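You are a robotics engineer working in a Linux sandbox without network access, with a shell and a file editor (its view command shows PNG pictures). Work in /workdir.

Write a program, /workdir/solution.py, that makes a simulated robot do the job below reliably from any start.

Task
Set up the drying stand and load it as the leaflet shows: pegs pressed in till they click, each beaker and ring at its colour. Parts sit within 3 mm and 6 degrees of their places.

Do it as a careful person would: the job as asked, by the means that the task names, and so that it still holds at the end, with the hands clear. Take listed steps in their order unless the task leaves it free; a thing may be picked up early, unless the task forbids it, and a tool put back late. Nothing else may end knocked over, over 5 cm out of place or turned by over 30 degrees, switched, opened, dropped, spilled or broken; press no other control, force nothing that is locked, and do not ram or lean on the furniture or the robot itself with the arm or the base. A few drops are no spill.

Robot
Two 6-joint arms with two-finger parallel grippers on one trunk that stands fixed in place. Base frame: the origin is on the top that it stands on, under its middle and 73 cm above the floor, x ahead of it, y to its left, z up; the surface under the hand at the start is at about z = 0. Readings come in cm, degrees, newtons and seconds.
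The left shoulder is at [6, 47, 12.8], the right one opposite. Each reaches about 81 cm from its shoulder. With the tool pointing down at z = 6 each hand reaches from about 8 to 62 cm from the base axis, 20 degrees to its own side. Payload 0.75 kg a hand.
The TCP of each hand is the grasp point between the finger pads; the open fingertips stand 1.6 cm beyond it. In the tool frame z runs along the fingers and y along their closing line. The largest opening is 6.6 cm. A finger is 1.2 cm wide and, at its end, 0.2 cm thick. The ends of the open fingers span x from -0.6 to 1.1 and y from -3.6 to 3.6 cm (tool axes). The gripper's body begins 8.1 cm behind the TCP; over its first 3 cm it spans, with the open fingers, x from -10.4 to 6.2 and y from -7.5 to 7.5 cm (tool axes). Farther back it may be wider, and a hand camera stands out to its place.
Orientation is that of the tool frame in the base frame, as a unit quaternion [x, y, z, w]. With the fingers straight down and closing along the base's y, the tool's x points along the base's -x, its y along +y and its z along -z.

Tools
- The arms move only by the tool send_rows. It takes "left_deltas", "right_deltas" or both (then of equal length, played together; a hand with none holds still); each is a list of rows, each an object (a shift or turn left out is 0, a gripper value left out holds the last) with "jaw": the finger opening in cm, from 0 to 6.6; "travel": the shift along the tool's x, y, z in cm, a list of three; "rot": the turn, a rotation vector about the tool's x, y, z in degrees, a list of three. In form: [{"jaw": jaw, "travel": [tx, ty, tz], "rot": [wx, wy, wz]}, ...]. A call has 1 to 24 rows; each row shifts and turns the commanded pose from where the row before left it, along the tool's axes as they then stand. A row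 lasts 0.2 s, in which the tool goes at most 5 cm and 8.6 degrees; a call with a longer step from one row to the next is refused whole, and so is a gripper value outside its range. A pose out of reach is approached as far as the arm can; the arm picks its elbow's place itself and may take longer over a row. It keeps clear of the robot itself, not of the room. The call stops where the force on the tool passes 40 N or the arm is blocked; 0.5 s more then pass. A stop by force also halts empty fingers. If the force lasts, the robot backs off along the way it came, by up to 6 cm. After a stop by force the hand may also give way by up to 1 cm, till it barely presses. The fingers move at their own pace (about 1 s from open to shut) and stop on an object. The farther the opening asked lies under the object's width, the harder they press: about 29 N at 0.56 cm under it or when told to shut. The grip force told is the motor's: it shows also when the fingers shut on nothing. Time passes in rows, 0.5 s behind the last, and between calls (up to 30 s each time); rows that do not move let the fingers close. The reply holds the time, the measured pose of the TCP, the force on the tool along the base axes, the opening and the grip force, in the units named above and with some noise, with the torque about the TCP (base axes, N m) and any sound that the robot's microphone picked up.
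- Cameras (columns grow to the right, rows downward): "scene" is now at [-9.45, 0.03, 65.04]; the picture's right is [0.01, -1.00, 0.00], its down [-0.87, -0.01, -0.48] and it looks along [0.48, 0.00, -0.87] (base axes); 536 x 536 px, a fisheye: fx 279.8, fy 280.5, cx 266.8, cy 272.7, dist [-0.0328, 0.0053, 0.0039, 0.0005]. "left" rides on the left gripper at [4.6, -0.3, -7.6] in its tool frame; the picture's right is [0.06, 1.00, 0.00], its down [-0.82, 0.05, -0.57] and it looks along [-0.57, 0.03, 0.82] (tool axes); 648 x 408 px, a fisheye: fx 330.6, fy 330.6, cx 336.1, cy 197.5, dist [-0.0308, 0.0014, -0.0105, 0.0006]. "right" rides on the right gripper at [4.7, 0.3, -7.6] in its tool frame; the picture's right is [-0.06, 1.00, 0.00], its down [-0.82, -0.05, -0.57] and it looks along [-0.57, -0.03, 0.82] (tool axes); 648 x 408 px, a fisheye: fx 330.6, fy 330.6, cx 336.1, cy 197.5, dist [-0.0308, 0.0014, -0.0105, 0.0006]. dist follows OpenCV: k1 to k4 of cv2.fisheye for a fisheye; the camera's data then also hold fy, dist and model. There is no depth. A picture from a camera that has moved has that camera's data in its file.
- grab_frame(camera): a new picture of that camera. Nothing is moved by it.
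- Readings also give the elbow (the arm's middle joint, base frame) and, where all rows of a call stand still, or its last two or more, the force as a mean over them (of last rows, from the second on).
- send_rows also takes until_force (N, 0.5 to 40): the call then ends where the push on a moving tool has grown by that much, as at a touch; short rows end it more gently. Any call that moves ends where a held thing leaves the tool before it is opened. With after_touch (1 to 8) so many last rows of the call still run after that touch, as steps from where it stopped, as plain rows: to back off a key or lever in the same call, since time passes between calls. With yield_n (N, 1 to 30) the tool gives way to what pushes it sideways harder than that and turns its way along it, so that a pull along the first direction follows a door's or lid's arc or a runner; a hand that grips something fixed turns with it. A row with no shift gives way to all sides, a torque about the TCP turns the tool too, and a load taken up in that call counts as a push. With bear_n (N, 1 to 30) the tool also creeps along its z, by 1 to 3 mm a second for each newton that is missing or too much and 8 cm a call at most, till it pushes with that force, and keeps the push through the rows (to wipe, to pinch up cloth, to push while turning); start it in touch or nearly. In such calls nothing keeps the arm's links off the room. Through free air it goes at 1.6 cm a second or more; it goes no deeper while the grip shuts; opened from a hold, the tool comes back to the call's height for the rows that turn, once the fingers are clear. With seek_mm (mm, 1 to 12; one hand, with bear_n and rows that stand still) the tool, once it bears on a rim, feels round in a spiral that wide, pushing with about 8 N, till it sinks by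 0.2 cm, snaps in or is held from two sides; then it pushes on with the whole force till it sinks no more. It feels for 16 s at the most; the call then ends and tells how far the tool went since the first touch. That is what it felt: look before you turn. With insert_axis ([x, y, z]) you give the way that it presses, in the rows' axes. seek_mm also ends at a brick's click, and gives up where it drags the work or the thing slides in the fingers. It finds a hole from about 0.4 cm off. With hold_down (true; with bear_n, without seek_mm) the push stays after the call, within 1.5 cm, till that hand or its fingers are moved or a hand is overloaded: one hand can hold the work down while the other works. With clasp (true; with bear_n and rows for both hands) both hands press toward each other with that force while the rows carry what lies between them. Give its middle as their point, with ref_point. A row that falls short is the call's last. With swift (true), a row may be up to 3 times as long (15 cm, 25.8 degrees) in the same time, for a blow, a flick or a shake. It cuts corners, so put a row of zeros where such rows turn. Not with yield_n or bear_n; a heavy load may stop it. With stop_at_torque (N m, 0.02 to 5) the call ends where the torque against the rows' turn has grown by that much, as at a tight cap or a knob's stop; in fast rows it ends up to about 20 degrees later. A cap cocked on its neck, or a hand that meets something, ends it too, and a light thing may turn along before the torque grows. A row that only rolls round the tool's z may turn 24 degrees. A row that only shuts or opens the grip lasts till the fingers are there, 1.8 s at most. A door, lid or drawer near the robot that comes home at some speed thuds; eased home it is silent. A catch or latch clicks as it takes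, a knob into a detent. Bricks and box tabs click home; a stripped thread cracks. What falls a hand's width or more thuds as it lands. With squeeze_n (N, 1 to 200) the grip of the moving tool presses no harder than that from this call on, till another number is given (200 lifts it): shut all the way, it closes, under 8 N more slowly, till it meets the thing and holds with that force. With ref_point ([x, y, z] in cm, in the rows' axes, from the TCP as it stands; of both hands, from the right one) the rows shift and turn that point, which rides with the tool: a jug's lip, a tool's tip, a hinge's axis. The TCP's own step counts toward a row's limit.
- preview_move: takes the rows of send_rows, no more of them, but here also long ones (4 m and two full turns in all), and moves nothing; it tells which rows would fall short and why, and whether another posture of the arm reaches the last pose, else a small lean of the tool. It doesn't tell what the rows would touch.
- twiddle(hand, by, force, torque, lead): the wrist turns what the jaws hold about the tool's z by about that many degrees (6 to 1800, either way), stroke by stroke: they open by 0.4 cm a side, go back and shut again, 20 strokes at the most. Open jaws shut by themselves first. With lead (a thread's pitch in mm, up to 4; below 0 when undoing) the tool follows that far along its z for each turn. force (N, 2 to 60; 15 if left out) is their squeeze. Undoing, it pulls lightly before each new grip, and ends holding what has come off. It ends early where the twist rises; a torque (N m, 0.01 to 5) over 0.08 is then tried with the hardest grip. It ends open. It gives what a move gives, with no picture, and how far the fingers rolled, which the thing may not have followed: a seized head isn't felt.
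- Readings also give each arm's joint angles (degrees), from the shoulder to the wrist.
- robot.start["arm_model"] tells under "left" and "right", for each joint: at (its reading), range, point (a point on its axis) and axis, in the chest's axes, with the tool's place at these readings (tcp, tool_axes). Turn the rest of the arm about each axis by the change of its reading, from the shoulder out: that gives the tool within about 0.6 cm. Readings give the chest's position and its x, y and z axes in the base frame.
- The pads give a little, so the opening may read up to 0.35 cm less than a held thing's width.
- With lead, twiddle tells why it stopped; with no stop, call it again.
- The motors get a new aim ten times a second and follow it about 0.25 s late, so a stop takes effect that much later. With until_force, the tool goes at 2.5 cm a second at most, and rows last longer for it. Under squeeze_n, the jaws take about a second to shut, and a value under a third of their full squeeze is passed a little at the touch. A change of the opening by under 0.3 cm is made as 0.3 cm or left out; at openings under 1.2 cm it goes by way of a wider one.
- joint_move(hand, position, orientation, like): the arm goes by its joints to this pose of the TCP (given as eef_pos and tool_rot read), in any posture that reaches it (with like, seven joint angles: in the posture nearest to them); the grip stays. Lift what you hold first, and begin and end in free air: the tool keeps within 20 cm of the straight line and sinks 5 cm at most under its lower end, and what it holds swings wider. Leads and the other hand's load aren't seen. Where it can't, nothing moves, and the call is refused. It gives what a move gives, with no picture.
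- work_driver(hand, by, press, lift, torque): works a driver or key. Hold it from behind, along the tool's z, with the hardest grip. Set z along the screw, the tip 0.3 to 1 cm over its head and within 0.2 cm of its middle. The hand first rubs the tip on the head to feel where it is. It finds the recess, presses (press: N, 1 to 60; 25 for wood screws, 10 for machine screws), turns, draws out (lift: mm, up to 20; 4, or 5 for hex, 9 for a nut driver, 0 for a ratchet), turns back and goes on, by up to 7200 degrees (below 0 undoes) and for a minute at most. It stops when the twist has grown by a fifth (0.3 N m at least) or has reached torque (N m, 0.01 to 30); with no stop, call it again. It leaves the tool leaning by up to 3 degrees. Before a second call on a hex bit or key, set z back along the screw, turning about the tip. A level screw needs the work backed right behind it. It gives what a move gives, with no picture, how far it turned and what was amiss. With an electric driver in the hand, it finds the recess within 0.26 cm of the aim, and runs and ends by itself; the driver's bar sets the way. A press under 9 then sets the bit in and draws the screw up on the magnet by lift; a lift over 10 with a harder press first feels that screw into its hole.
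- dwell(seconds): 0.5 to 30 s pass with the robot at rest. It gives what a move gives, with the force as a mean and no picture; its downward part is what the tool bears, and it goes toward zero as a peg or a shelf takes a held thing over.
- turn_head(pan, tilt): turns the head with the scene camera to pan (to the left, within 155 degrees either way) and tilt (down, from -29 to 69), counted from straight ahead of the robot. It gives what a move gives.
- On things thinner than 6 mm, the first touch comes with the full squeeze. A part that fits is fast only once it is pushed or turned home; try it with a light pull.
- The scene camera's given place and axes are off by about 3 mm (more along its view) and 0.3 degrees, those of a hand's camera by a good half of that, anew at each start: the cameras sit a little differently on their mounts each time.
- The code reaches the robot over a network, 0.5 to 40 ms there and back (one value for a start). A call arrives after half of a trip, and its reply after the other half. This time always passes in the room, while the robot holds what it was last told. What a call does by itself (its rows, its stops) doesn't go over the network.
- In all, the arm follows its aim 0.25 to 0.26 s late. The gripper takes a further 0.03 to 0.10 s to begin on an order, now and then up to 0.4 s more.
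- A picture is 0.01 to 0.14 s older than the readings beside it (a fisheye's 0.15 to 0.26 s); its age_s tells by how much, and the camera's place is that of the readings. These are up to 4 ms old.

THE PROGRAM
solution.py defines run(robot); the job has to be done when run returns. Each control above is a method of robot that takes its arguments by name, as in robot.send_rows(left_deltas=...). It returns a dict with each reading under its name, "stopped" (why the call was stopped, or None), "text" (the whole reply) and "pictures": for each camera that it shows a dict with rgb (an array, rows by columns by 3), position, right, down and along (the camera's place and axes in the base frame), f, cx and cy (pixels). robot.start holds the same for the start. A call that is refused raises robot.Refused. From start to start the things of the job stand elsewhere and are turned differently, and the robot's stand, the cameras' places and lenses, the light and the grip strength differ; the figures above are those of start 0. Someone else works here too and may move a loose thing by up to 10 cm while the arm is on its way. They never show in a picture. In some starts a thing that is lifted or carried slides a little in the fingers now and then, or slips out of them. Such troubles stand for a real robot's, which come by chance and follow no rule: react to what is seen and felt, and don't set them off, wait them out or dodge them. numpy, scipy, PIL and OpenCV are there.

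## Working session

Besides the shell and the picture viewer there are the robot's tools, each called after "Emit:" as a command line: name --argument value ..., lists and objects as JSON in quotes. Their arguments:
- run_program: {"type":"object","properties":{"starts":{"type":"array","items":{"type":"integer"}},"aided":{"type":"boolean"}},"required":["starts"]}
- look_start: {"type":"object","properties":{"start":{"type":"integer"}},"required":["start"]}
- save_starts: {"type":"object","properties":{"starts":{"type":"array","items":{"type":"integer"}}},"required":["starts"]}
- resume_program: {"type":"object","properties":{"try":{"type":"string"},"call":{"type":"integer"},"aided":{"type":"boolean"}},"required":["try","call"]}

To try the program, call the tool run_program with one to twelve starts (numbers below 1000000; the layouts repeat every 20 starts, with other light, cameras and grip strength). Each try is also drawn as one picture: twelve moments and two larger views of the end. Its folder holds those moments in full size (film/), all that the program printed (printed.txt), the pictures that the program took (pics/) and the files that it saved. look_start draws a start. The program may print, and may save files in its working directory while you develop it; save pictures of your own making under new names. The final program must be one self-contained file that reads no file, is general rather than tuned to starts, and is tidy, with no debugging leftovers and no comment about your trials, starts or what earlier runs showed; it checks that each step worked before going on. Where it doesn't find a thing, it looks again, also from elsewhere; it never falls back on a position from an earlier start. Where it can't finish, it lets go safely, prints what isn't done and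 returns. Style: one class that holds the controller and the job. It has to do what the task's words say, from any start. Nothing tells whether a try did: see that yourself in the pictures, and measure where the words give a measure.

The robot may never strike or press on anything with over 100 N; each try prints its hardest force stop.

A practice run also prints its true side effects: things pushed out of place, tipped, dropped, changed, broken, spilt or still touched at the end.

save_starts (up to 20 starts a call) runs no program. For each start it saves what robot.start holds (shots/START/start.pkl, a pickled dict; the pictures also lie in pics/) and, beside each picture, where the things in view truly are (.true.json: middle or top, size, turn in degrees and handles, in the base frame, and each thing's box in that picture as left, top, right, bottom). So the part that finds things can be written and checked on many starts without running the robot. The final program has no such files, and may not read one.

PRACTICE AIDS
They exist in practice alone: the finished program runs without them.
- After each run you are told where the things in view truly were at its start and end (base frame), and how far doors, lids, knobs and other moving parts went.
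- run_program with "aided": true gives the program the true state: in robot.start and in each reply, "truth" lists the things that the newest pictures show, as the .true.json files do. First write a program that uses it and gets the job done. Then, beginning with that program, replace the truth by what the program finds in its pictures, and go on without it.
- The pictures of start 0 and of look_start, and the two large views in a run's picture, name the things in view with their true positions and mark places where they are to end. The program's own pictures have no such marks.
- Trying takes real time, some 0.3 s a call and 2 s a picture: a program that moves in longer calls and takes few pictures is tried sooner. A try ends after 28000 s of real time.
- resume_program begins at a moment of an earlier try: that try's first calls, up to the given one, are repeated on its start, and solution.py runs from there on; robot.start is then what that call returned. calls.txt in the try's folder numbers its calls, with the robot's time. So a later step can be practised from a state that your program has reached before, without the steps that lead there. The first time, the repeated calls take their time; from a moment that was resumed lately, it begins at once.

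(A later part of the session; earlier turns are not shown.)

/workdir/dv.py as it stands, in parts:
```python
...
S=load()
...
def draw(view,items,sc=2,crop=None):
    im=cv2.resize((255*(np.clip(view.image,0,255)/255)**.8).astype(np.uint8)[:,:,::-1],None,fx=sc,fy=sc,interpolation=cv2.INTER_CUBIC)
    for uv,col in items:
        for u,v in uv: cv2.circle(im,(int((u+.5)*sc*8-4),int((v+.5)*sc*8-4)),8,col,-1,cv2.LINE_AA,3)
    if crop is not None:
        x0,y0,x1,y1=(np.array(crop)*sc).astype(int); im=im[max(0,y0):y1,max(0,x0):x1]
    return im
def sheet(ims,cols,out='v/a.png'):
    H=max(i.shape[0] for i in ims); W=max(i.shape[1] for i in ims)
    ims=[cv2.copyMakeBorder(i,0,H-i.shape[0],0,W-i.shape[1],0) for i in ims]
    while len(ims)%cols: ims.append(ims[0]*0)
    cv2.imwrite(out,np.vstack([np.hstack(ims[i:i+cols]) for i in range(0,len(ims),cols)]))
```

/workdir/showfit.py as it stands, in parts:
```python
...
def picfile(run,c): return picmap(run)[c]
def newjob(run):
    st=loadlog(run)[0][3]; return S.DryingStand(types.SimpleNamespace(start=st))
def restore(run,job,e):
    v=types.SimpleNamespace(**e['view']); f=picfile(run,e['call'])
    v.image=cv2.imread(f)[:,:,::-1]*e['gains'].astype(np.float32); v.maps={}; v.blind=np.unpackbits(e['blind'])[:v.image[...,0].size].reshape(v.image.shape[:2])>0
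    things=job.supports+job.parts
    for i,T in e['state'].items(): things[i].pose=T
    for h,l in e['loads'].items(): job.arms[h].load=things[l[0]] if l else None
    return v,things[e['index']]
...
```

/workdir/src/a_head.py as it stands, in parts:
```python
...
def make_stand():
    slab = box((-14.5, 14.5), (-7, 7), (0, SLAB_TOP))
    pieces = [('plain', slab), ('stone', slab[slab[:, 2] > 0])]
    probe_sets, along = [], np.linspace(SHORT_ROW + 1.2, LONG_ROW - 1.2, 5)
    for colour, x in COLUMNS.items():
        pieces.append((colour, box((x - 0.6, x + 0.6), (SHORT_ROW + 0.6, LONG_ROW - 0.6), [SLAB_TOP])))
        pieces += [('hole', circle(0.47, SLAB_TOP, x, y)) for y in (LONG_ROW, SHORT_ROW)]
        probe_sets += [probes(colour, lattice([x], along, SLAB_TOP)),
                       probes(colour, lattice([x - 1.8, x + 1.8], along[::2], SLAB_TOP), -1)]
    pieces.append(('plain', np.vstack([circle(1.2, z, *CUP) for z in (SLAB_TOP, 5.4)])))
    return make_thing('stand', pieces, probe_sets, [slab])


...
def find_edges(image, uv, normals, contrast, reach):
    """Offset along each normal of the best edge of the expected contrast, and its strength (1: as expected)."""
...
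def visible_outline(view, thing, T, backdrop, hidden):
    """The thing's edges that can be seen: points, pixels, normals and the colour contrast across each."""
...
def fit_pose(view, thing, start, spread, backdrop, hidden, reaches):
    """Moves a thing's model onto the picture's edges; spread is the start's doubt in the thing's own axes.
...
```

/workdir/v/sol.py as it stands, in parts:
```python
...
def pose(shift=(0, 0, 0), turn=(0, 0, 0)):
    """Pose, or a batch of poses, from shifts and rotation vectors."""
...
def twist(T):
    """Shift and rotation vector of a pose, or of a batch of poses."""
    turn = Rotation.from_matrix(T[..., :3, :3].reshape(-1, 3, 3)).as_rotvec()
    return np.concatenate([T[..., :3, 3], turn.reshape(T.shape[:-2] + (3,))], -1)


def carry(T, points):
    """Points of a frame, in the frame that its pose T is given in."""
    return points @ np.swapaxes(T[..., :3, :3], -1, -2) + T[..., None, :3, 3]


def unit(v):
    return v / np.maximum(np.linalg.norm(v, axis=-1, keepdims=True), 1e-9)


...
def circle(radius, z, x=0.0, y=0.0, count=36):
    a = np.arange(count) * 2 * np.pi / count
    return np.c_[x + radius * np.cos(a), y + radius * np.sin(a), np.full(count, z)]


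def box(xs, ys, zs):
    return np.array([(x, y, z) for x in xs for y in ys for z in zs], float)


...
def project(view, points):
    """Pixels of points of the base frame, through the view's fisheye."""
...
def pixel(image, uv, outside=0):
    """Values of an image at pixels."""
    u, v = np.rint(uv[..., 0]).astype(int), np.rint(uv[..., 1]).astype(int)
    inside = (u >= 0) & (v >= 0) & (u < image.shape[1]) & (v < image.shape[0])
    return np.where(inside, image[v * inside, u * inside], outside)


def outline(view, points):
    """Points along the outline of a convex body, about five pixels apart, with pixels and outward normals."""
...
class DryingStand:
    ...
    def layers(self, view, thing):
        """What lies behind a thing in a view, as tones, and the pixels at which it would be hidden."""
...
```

View /workdir/v/a.png

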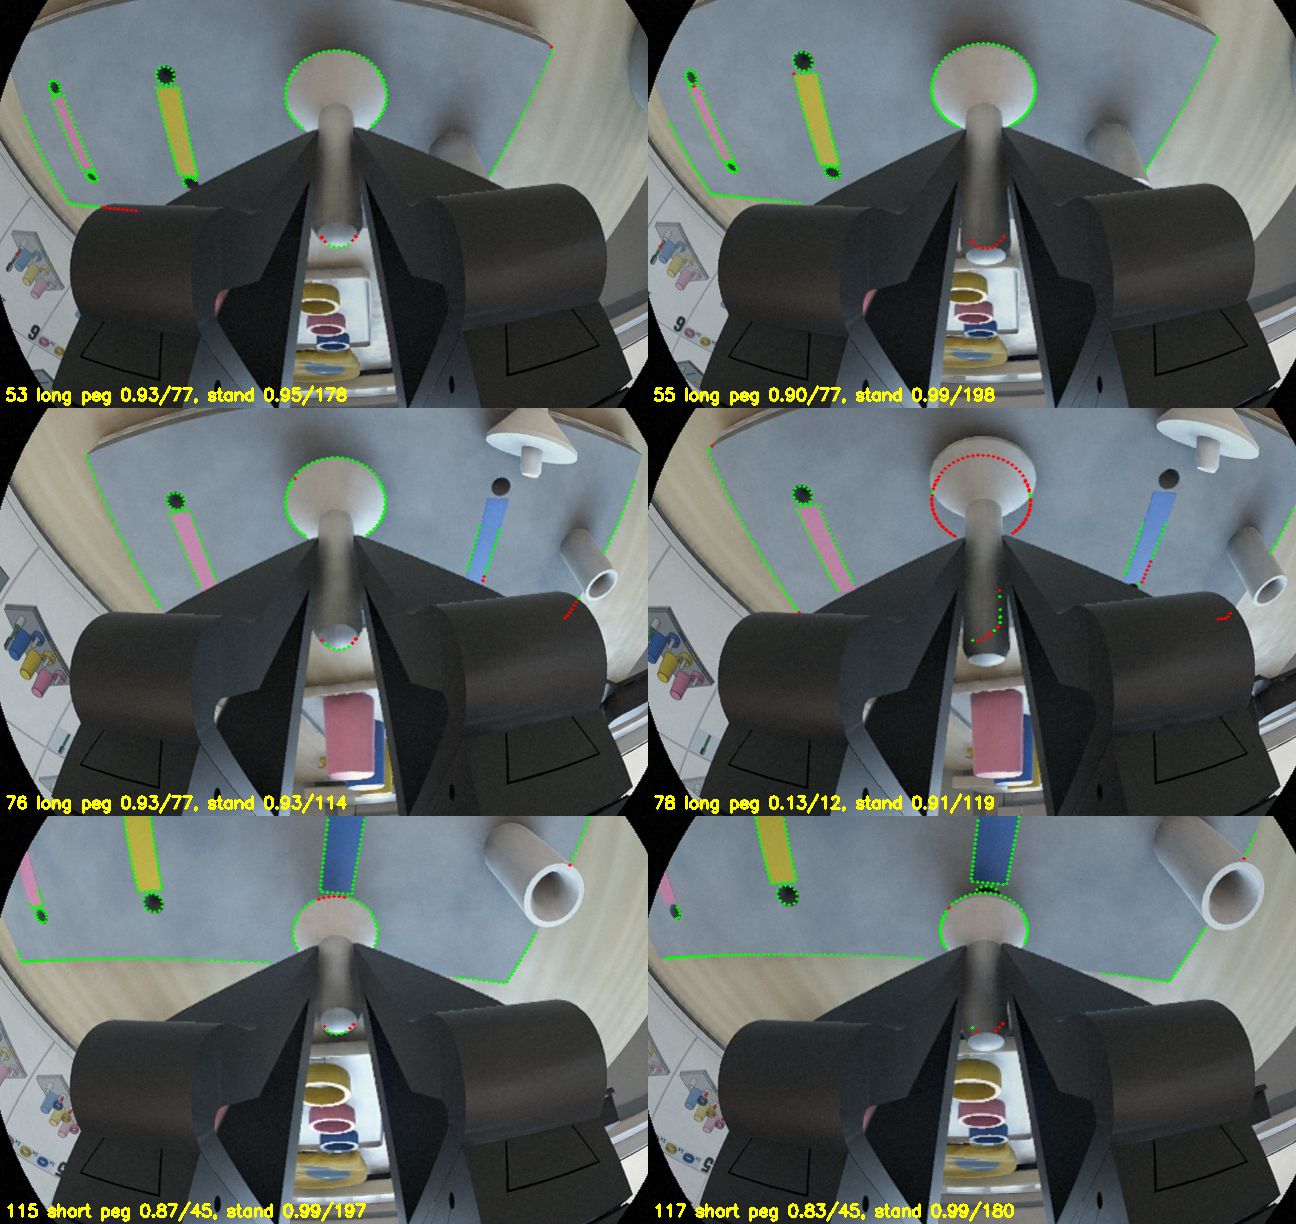

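```bash
cd /workdir && cat > crop.py <<'E'
"""crop.py RUN scale call:x0,y0,x1,y1 ..."""
from showfit import *
run=glob.glob('runs/'+sys.argv[1]+'*')[0]; sc=float(sys.argv[2]); ims=[]
for a in sys.argv[3:]:
    c,_,b=a.partition(':'); im=cv2.imread(picfile(run,int(c)))
    if b: x0,y0,x1,y1=map(int,b.split(',')); im=im[y0:y1,x0:x1]
    im=cv2.resize((255*(im/255)**.8).astype(np.uint8),None,fx=sc,fy=sc,interpolation=cv2.INTER_CUBIC); cv2.putText(im,c,(5,18),0,.6,(0,255,255),2); ims.append(im)
sheet(ims,int(os.environ.get('COLS',3)))
E
COLS=3 python3 crop.py 006 0.7 40 42 59 82 100 121 143 162 190 218 247 270 2>&1 | tail -3; COLS=3 python3 crop.py 006 0.7 40 42 59 82 100 121 143 162 190 218 247 269
```

```text
    def picfile(run,c): return picmap(run)[c]
                               ~~~~~~~~~~~^^^
KeyError: 270
```

View /workdir/v/a.png

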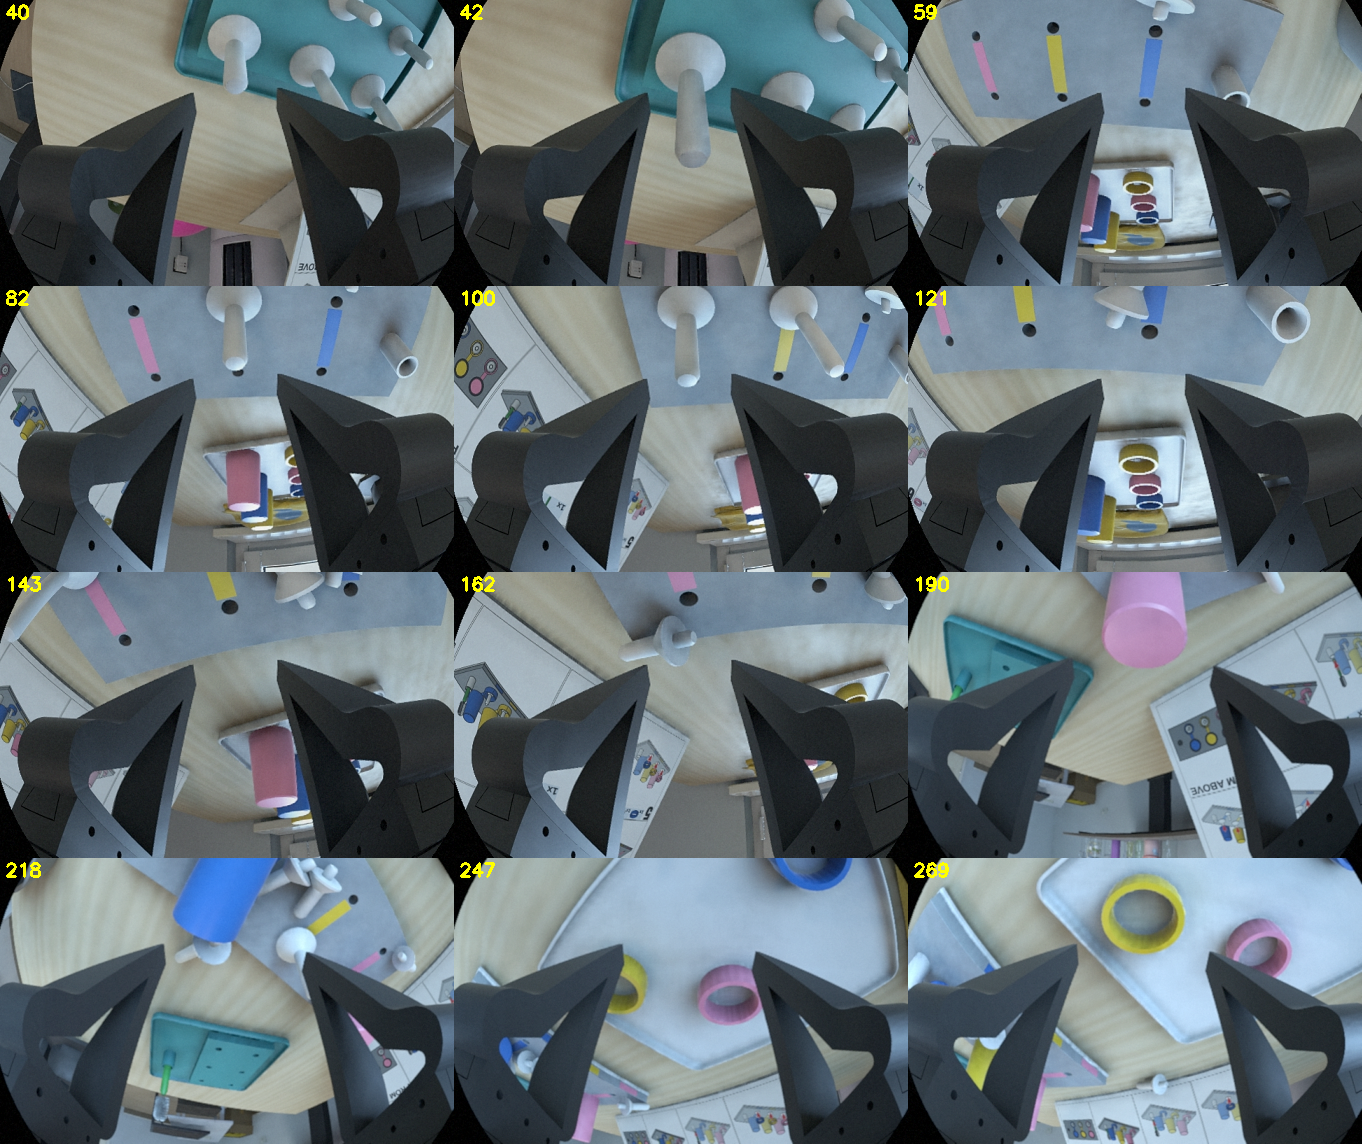

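```bash
cd /workdir && COLS=3 python3 crop.py 006 2.6 42:255,30,425,250 76:460,0,630,100 162:220,40,390,160 105:255,30,425,250 78:255,20,425,270 272:240,20,430,250
```

```text
(no output)
```

View /workdir/v/a.png

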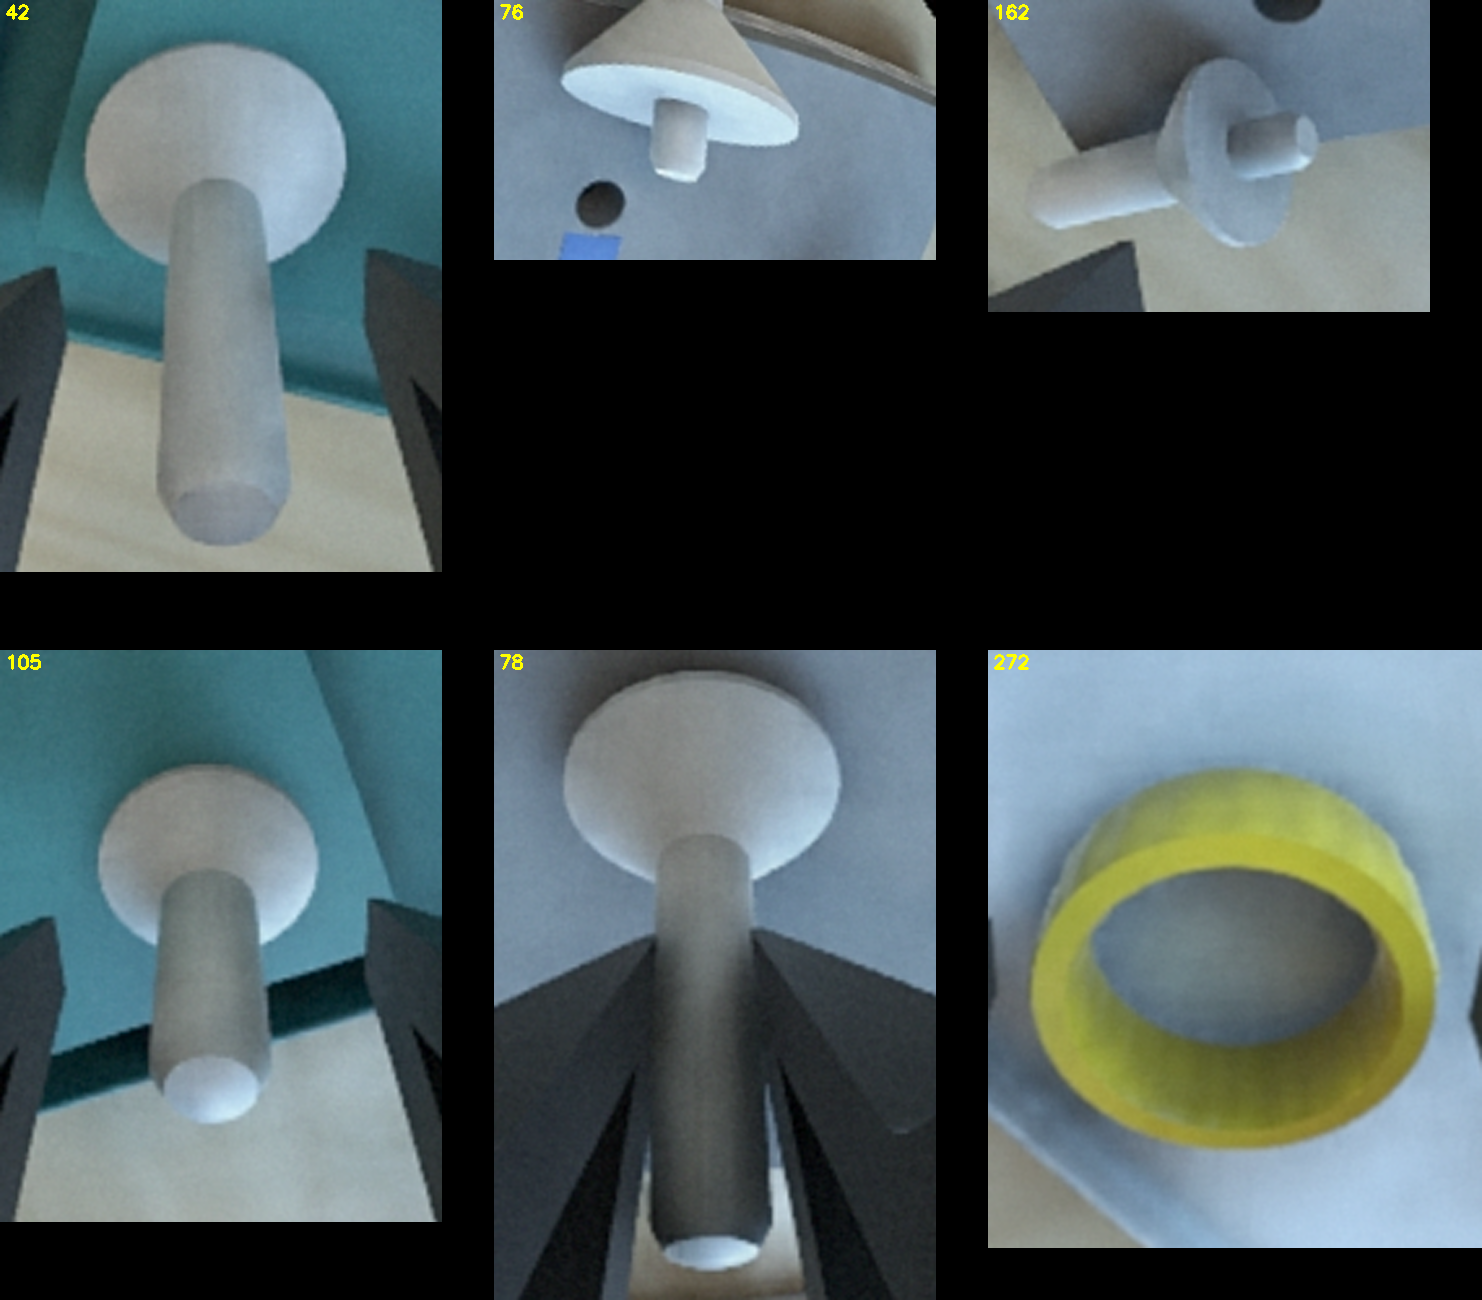

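```bash
cd /workdir && cat > shape.py <<'E'
"""joint fit of shape parameters to logged views"""
from showfit import *
from scipy.optimize import least_squares
def dense(view,points):
    rays=S.unit(points-view.pose[:3,3]); m=S.unit(rays.mean(0)); a=S.unit(np.cross(view.pose[:3,1],m))
    flat=rays@np.c_[a,np.cross(m,a)]/(rays@m)[:,None]
    c=cv2.convexHull((flat*1000).astype(np.float32),returnPoints=False)[:,0]; P=points[np.r_[c,c[0]]]
    P=np.vstack([np.linspace(P[i],P[i+1],2+int(np.linalg.norm(P[i+1]-P[i])/.5))[:-1] for i in range(len(P)-1)]+[P[:1]])
    return S.project(view,P)
def sdist(poly,pts):
    A=poly[:-1]; D=np.diff(poly,axis=0); L=np.maximum((D*D).sum(1),1e-9); r=pts[:,None]-A; t=np.clip((r*D).sum(-1)/L,0,1); d=np.linalg.norm(r-t[...,None]*D,axis=-1); k=d.argmin(1); i=np.arange(len(pts))
    return d[i,k]*np.sign(r[i,k,0]*D[k,1]-r[i,k,1]*D[k,0])
def edges(view,pieces,T,hidden,reach,extra=None):
    """strongest colour edge near each visible outline point, by piece"""
    polys=[dense(view,S.carry(T,p)) for p in pieces]; out=[]
    for k,p in enumerate(pieces):
        _,uv,n=S.outline(view,S.carry(T,p)); keep=~S.pixel(hidden,uv,True)
        for j,o in enumerate(polys):
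            if j!=k and extra is None: keep&=sdist(o,uv+1.5*n)>0.8
        uv,n=uv[keep],n[keep]
        if not len(uv): out.append(np.zeros((0,2))); continue
        st=np.arange(-reach-1.5,reach+1.51,.25); L=uv[:,None]+st[:,None]*n[:,None]
        pr=sum(cv2.remap(view.image.astype(np.float32),(L+s*n[:,None,::-1]*[-1,1]).astype(np.float32),None,cv2.INTER_LINEAR) for s in (-1,0,1))/3
        g=np.linalg.norm(sum(pr[:,8+i:len(st)-4+i]-pr[:,4-i:len(st)-8-i] for i in (-1,0,1,2,3,4) )/6 if False else (pr[:,12:]+pr[:,10:-2]+pr[:,8:-4]-pr[:,4:-8]-pr[:,2:-10]-pr[:,:-12])/3,axis=-1)
        b=g.argmax(1); ok=(g.max(1)>14)&(b>0)&(b<g.shape[1]-1)
        out.append((uv+st[6:-6][b][:,None]*n)[ok])
    return out
def fit(make,p0,sp,obs,reaches=(5,3,2),extra=None,show=2.5):
    """obs: dicts view, T, spread, hidden"""
    x=np.zeros(len(p0)+6*len(obs)); p0=np.array(p0,float); sp=np.array(sp,float)
    def unpack(x): return p0+x[:len(p0)]*sp,[o['T']@S.pose(*(x[len(p0)+6*i:len(p0)+6*i+6]*o['spread']).reshape(2,3)) for i,o in enumerate(obs)]
    for reach in reaches:
        p,Ts=unpack(x); E=[edges(o['view'],make(p),T,o['hidden'],reach,extra) for o,T in zip(obs,Ts)]
        def one(i,p,T): return np.concatenate([sdist(dense(obs[i]['view'],S.carry(T,pc)),e) for pc,e in zip(make(p),E[i]) if len(e)]+[np.zeros(0)])
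        for it in range(5):
            p,Ts=unpack(x); N=np.eye(len(x)); g=-x.copy(); rs=[]
            for i in range(len(obs)):
                r=one(i,p,Ts[i]); idx=np.r_[np.arange(len(p0)),len(p0)+6*i+np.arange(6)]; J=[]
                for j in idx:
                    y=x.copy(); y[j]+=.02; pp,TT=unpack(y); J.append((one(i,pp,TT[i])-r)/.02)
                J=np.array(J).T; w=1/(1+(r/max(.5,reach/(2+it)))**2)/.8**2; N[np.ix_(idx,idx)]+=J.T@(J*w[:,None]); g[idx]-=J.T@(w*r); rs.append(r)
            x+=np.linalg.solve(N,g)
    p,Ts=unpack(x); print('params',np.round(p,3).tolist(),'\n  sd',np.round(np.sqrt(np.diag(np.linalg.inv(N)))[:len(p0)]*sp,3).tolist()); ims=[]
    for o,T,r,e in zip(obs,Ts,rs,E):
        print(o.get('name'),len(r),'med %.2f'%np.median(abs(r)),S.twist(np.linalg.inv(o['T'])@T)*[10,10,10,57,57,57])
        uv=np.vstack([S.outline(o['view'],S.carry(T,pc))[1] for pc in make(p)]); lo=np.maximum(uv.min(0)-12,0); hi=uv.max(0)+12
        ims.append(draw(o['view'],[(uv,(0,0,255)),(np.vstack(e),(0,255,0))],show,(*lo,*hi)))
    sheet(ims,int(os.environ.get('COLS',5))); return p,Ts
def rev(profile): 
    return [np.vstack([S.circle(r0,z0,count=72),S.circle(r1,z1,count=72)]) for (r0,z0),(r1,z1) in zip(profile,profile[1:]) if abs(z1-z0)>1e-6]
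def entry(run,call,name):
    job=newjob(run)
    for e in FITS(run):
        if e['call']==call and (job.supports+job.parts)[e['index']].name==name:
            v,thing=restore(run,job,e); v.image=v.image.astype(np.float32); return job,v,thing,e['fit']['pose']
FITS=functools.cache(readfits)
E
cat > t20.py <<'E'
from shape import *
run='runs/006_start3'
# stand: stripes, holes, cup rim
obs=[]
for c in (5,7,9,13,15,19,22,24,26,30,32,36,48,53,59,111,115,121):
    r=entry(run,c,'stand')
    if r: job,v,thing,T=r; hid=job.layers(v,thing)[1]; obs.append(dict(view=v,T=T,spread=np.array([.2,.2,.2,.01,.01,.01]),hidden=hid,name=c))
def make(p):
    xs=p[:3]; out=[]
    for x in xs: out+=[S.circle(p[5],2,x,y,72) for y in p[3:5]]+[S.box((x-p[6],x+p[6]),(p[7],p[8]),[2])]
    return out+[S.circle(p[11],p[13],p[9],p[10],72),S.circle(p[12],p[13],p[9],p[10],72)]
fit(make,[-10.2,-2.6,5,3.2,-3.8,.47,.6,-3.2,2.6,11.3,-.13,1.05,.79,5.4],[.001,.1,.001,.001,.1,.1,.1,.1,.1,.3,.3,.1,.1,.1],obs,(3,2,2),extra=1,show=.8)
E
time python3 t20.py
```

```text
params [-10.2, -2.599, 5.0, 3.2, -3.789, 0.485, 0.603, -3.321, 2.739, 11.233, -0.091, 1.048, 0.839, 5.425] 
  sd [0.001, 0.005, 0.001, 0.001, 0.009, 0.002, 0.002, 0.011, 0.01, 0.011, 0.015, 0.005, 0.006, 0.014]
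5 172 med 0.24 [-0.08 -0.22 -0.03  0.07  0.12 -0.01]
7 122 med 0.24 [-0.05 -0.38 -0.04  0.02  0.13 -0.02]
9 161 med 0.23 [ 0.02 -0.1   0.17 -0.1   0.02 -0.04]
13 180 med 0.25 [ 0.58 -0.54  0.53  0.03 -0.09  0.03]
15 185 med 0.19 [ 0.01 -0.29  0.31  0.02 -0.01  0.05]
19 186 med 0.20 [-0.02 -0.21  0.1  -0.03 -0.    0.01]
22 152 med 0.05 [ 0.    0.03  0.32 -0.11  0.03 -0.03]
24 160 med 0.02 [ 0.06 -0.5  -0.18 -0.12  0.03 -0.07]
26 166 med 0.23 [-0.31  0.09  0.44 -0.25  0.17 -0.03]
30 161 med 0.25 [-0.11 -0.1  -0.01 -0.16  0.17 -0.1 ]
32 187 med 0.23 [ 0.18 -0.19  0.31  0.03 -0.03 -0.04]
36 156 med 0.19 [-0.01 -0.35  0.14 -0.27 -0.03 -0.01]
48 124 med 0.24 [ 0.05  0.16  0.18 -0.09  0.14 -0.07]
53 121 med 0.24 [-0.07  0.12 -0.01 -0.2   0.15 -0.12]
59 160 med 0.24 [ 0.13  0.22  0.49 -0.2  -0.01  0.  ]
111 145 med 0.25 [-0.01 -0.11  0.42  0.59  0.07 -0.01]
115 141 med 0.24 [ 0.03 -0.18  0.34  0.25 -0.11  0.04]
121 111 med 0.34 [ 0.05 -0.19  0.44  0.35 -0.07 -0.02]
real	0m39.622s
user	0m39.800s
sys	0m0.100s
```

```bash
cd /workdir && sed -i 's/^CUP = .*/CUP = (11.23, -0.09)/; s/(SHORT_ROW + 0.6, LONG_ROW - 0.6)/(SHORT_ROW + 0.48, LONG_ROW - 0.46)/; s/circle(0.47, SLAB_TOP, x, y)/circle(0.485, SLAB_TOP, x, y)/' src/a_head.py && cat > t21.py <<'E'
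from shape import *
run='runs/006_start3'
def standpose(c):
    job,v,thing,T=entry(run,c,'stand'); back,hid=job.layers(v,thing)
    f=S.fit_pose(v,thing,T,(.3,.3,.3,.02,.02,.02),back,hid,(2,2,2)); return job,v,f.pose
# slab edges
res={}
for c in (5,7,9,11,13,15,17,19,22,24,26,28,30,32,34,36,48,53,59,111,115,121):
    job,v,T=standpose(c); back,hid=job.layers(v,job.stand)
    p,uv,n,con=S.visible_outline(v,job.stand,T,back,hid); o,s=S.find_edges(v.image,uv,n,con,2); L=S.carry(np.linalg.inv(T),p)
    for nm,ax,val in (('x-',0,-14.5),('x+',0,14.5),('y-',1,-7),('y+',1,7)):
        m=(abs(L[:,ax]-val)<.01)&(s>.3)
        if m.sum()>5:
            g=((S.project(v,p[m]+.01*T[:3,ax])-uv[m])*n[m]).sum(1)/.01; res.setdefault(nm,[]).append(np.median(o[m]/g))
for k,r in res.items(): print(k,np.array(r)*10,np.median(r)*10)
obs=[]
for c,x in ((78,-2.6),(97,-10.2),(82,-2.6),(100,-10.2),(100,-2.6),(92,-2.6),(95,-2.6),(97,-2.6),(133,-10.2),(143,-10.2)):
    job,v,T=standpose(c); obs.append(dict(view=v,T=T@S.pose((x,3.2,2)),spread=np.array([.03,.03,.02,.005,.005,1e-4]),hidden=v.blind,name=c))
for c in (40,42,61,67,84,86):
    job,v,th,T=entry(run,c,'long peg'); obs.append(dict(view=v,T=T,spread=np.array([.3,.3,.2,.01,.01,1e-4]),hidden=v.blind,name=c))
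make=lambda p: rev([(p[0],0),(p[0],p[1]),(p[2],p[3]),(p[2],p[4]),(p[5],p[6])])
fit(make,[1.9,.2,.6,1.6,6.2,.45,6.5],[.1,.1,.05,.1,.2,.1,.2],obs,(6,3,2),show=2)
E
COLS=6 python3 t21.py
```

```text
x- [0.12 0.19 0.22 0.23 0.62 0.24 0.22 0.19 0.04 0.05 0.57 0.31 0.03 0.1  0.2  0.32 0.22] 0.21500107194671478
x+ [-0.22  0.08 -0.08 -0.15 -0.32  0.   -0.16  0.   -0.   -0.02  0.02 -0.01 -0.01 -0.05 -0.02 -0.02] -0.022067037832033683
y+ [ 0.17  0.03  0.03  0.06 -0.56  0.07  0.18  0.21 -0.03  0.14] 0.06418035087546085
y- [ 0.01  0.08  0.01  0.06  0.03  0.06 -0.    0.17  0.03  0.12  0.02  0.08  0.01  0.03  0.03] 0.03000098460587883
params [1.871, 0.589, 0.605, 1.6, 6.571, 0.451, 6.884] 
  sd [0.005, 0.018, 0.003, 0.1, 0.021, 0.014, 0.022]
78 68 med 0.62 [ 0.31  0.21 -0.1   0.13  0.15  0.  ]
97 62 med 0.63 [-0.08 -0.69  0.25  0.01 -0.08  0.  ]
82 65 med 0.28 [ 0.13 -0.39  0.16 -0.06  0.24  0.  ]
100 59 med 0.42 [ 0.05 -0.83  0.19  0.05 -0.25  0.  ]
100 50 med 0.41 [-0.39 -0.71  0.08  0.24 -0.24 -0.  ]
92 58 med 0.55 [-0.54 -1.04  0.12  0.18 -0.35  0.  ]
95 55 med 0.75 [-0.54 -1.06  0.17  0.08 -0.27  0.  ]
97 66 med 0.67 [-0.55 -0.96  0.14  0.18 -0.23 -0.  ]
133 36 med 0.66 [ 0.19 -0.35 -0.06  0.3  -0.04 -0.  ]
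143 28 med 0.40 [ 0.24 -0.5  -0.08  0.08 -0.03 -0.  ]
40 92 med 0.19 [ 0.24  0.26 -5.61  0.06  0.2  -0.  ]
42 121 med 0.15 [ 0.39  0.34 -6.07 -0.19  0.65  0.  ]
61 87 med 0.21 [-0.21  0.29 -5.54 -0.09  0.03  0.  ]
67 122 med 0.18 [-0.2   0.19 -5.81 -0.67 -0.2  -0.  ]
84 88 med 0.24 [ 0.21  0.28 -5.47 -0.03  0.17  0.  ]
86 120 med 0.13 [ 0.11  0.22 -5.96 -0.25  0.58  0.  ]
```

View /workdir/v/a.png

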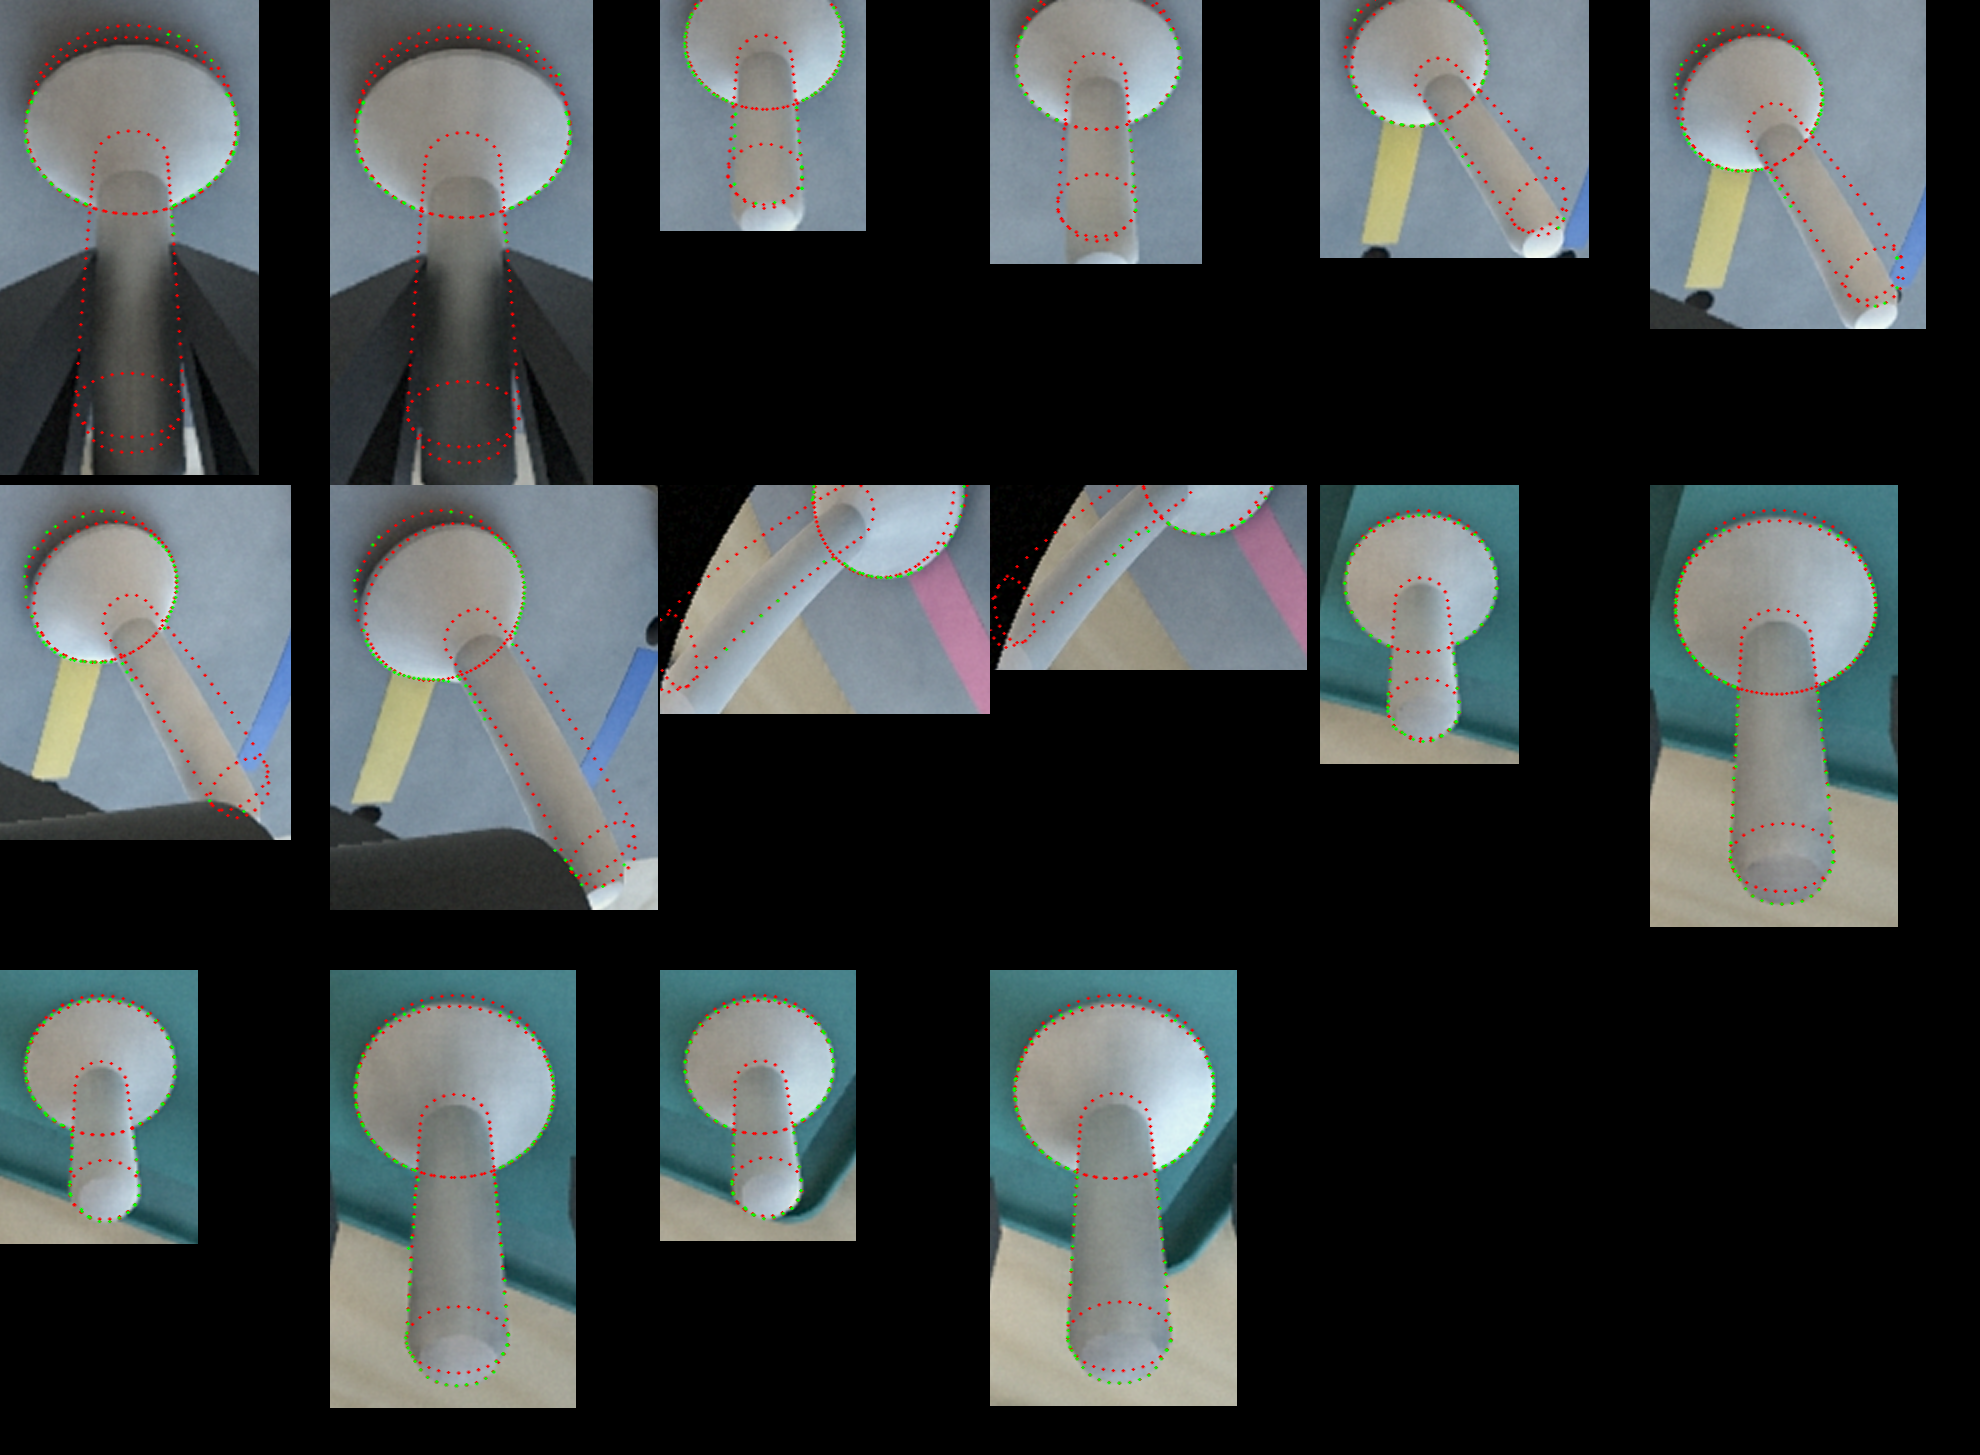

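```bash
cd /workdir && cat > t22.py <<'E'
from shape import *
run='runs/006_start3'
def standpose(c):
    job,v,thing,T=entry(run,c,'stand'); back,hid=job.layers(v,thing)
    f=S.fit_pose(v,thing,T,(.3,.3,.3,.02,.02,.02),back,hid,(2,2,2)); return job,v,f.pose
def from_points(v,uvs,zs,T0):
    def f(x):
        T=T0@S.pose(x[:3],(x[3],x[4],0)); return np.r_[(S.project(v,S.carry(T,np.outer(zs,S.UP)))-uvs).ravel(),x[:3]*.5]
    x=least_squares(f,np.zeros(5)).x; return T0@S.pose(x[:3],(x[3],x[4],0))
obs=[]
if sys.argv[1]=='long':
    for c,x in ((78,-2.6),(97,-10.2),(82,-2.6),(100,-10.2),(100,-2.6),(92,-2.6)):
        job,v,T=standpose(c); obs.append(dict(view=v,T=T@S.pose((x,3.15,2.35),(.13,0,0)),spread=np.array([.1,.1,.2,.05,.05,1e-4]),hidden=v.blind,name=c))
    for c in (40,42,61,67,84,86):
        job,v,th,T=entry(run,c,'long peg'); obs.append(dict(view=v,T=T@S.pose((0,0,-.2)),spread=np.array([.3,.3,.3,.01,.01,1e-4]),hidden=v.blind,name=c))
    job,v,T=standpose(76); T0=T@S.pose((5,4.5,3.7),(-2.0,0,0))
    obs.append(dict(view=v,T=from_points(v,np.array([(532,40),(530,67)]),[0,-1.4],T0),spread=np.array([1,1,1,.3,.3,1e-4]),hidden=v.blind,name=76))
    p0=[1.9,.2,.6,1.9,6.2,.45,6.5,.42,-1.25,.3,-1.4]
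else:
    for c in (102,105,123,127,145,147):
        job,v,th,T=entry(run,c,'short peg'); obs.append(dict(view=v,T=T@S.pose((0,0,-.2)),spread=np.array([.3,.3,.3,.01,.01,1e-4]),hidden=v.blind,name=c))
    job,v,T=standpose(162); T0=T@S.pose((-11.5,-6.5,3.2),(0,-1.8,0))
    obs.append(dict(view=v,T=from_points(v,np.array([(312,98),(342,93),(238,115)]),[0,-1.4,4.1],T0),spread=np.array([1,1,1,.3,.3,1e-4]),hidden=v.blind,name=162))
    p0=[1.45,.2,.6,1.3,3.8,.45,4.1,.42,-1.25,.3,-1.4]
make=lambda p: rev([(p[9],p[10]),(p[7],p[8]),(p[7],0),(p[0],0),(p[0],p[1]),(p[2],p[3]),(p[2],p[4]),(p[5],p[6])])
fit(make,p0,[.001,.1,.05,.3,.2,.1,.2,.05,.2,.1,.2],obs,(8,6,3,2),show=2)
E
COLS=7 python3 t22.py long; cp v/a.png v/b.png; COLS=7 python3 t22.py short; python3 -c "
from dv import *
sheet([cv2.imread('v/b.png'),cv2.imread('v/a.png')],1)"
```

```text
params [1.9, 0.02, 0.601, 1.523, 6.202, 0.451, 6.51, 0.436, -1.355, 0.3, -1.4] 
  sd [0.001, 0.011, 0.002, 0.038, 0.021, 0.012, 0.022, 0.038, 0.053, 0.1, 0.2]
78 109 med 0.22 [ 0.33 -0.4   1.28 -1.58  0.76  0.  ]
97 111 med 0.24 [-0.16 -2.14  1.39 -1.28  0.47  0.  ]
82 89 med 0.03 [ 0.1  -0.08  2.24 -2.32  0.44 -0.  ]
100 105 med 0.22 [ 0.01 -1.12  2.21  0.24 -0.18 -0.  ]
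100 100 med 0.21 [-0.53 -0.25  2.42 -3.24  0.05  0.  ]
92 117 med 0.25 [-1.1  -0.26  3.03 -3.1  -0.44  0.  ]
40 108 med 0.03 [ 0.53  0.42  0.33  0.25 -0.15  0.  ]
42 153 med 0.22 [ 0.8   0.56  0.11  0.24 -0.17  0.  ]
61 102 med 0.02 [-0.34  0.56  0.37  0.25  0.19  0.  ]
67 152 med 0.24 [-0.38  0.55  0.45  0.21  0.27 -0.  ]
84 105 med 0.04 [ 0.44  0.46  0.41  0.19 -0.14  0.  ]
86 154 med 0.22 [ 0.52  0.49  0.22  0.31 -0.21 -0.  ]
76 40 med 0.22 [-1.83 -2.47  3.51  2.08 -1.02  0.  ]
params [1.45, 0.017, 0.601, 1.118, 3.811, 0.449, 4.109, 0.403, -1.1, 0.27, -1.224] 
  sd [0.001, 0.013, 0.003, 0.046, 0.022, 0.017, 0.028, 0.023, 0.034, 0.089, 0.066]
102 92 med 0.21 [-0.43  0.15  0.83 -0.    0.08 -0.  ]
105 118 med 0.24 [-1.01  0.47  0.38  0.07  0.25 -0.  ]
123 90 med 0.20 [-0.07  0.67  0.08  0.04  0.22 -0.  ]
127 122 med 0.22 [-0.05  0.73  1.08  0.27  0.17  0.  ]
145 94 med 0.19 [-0.23 -0.81  0.21 -0.    0.2  -0.  ]
147 119 med 0.20 [-0.4  -1.28 -0.2   0.24  0.1   0.  ]
162 76 med 0.17 [10.8   9.98 -8.29  8.94 -8.04 -0.  ]
```

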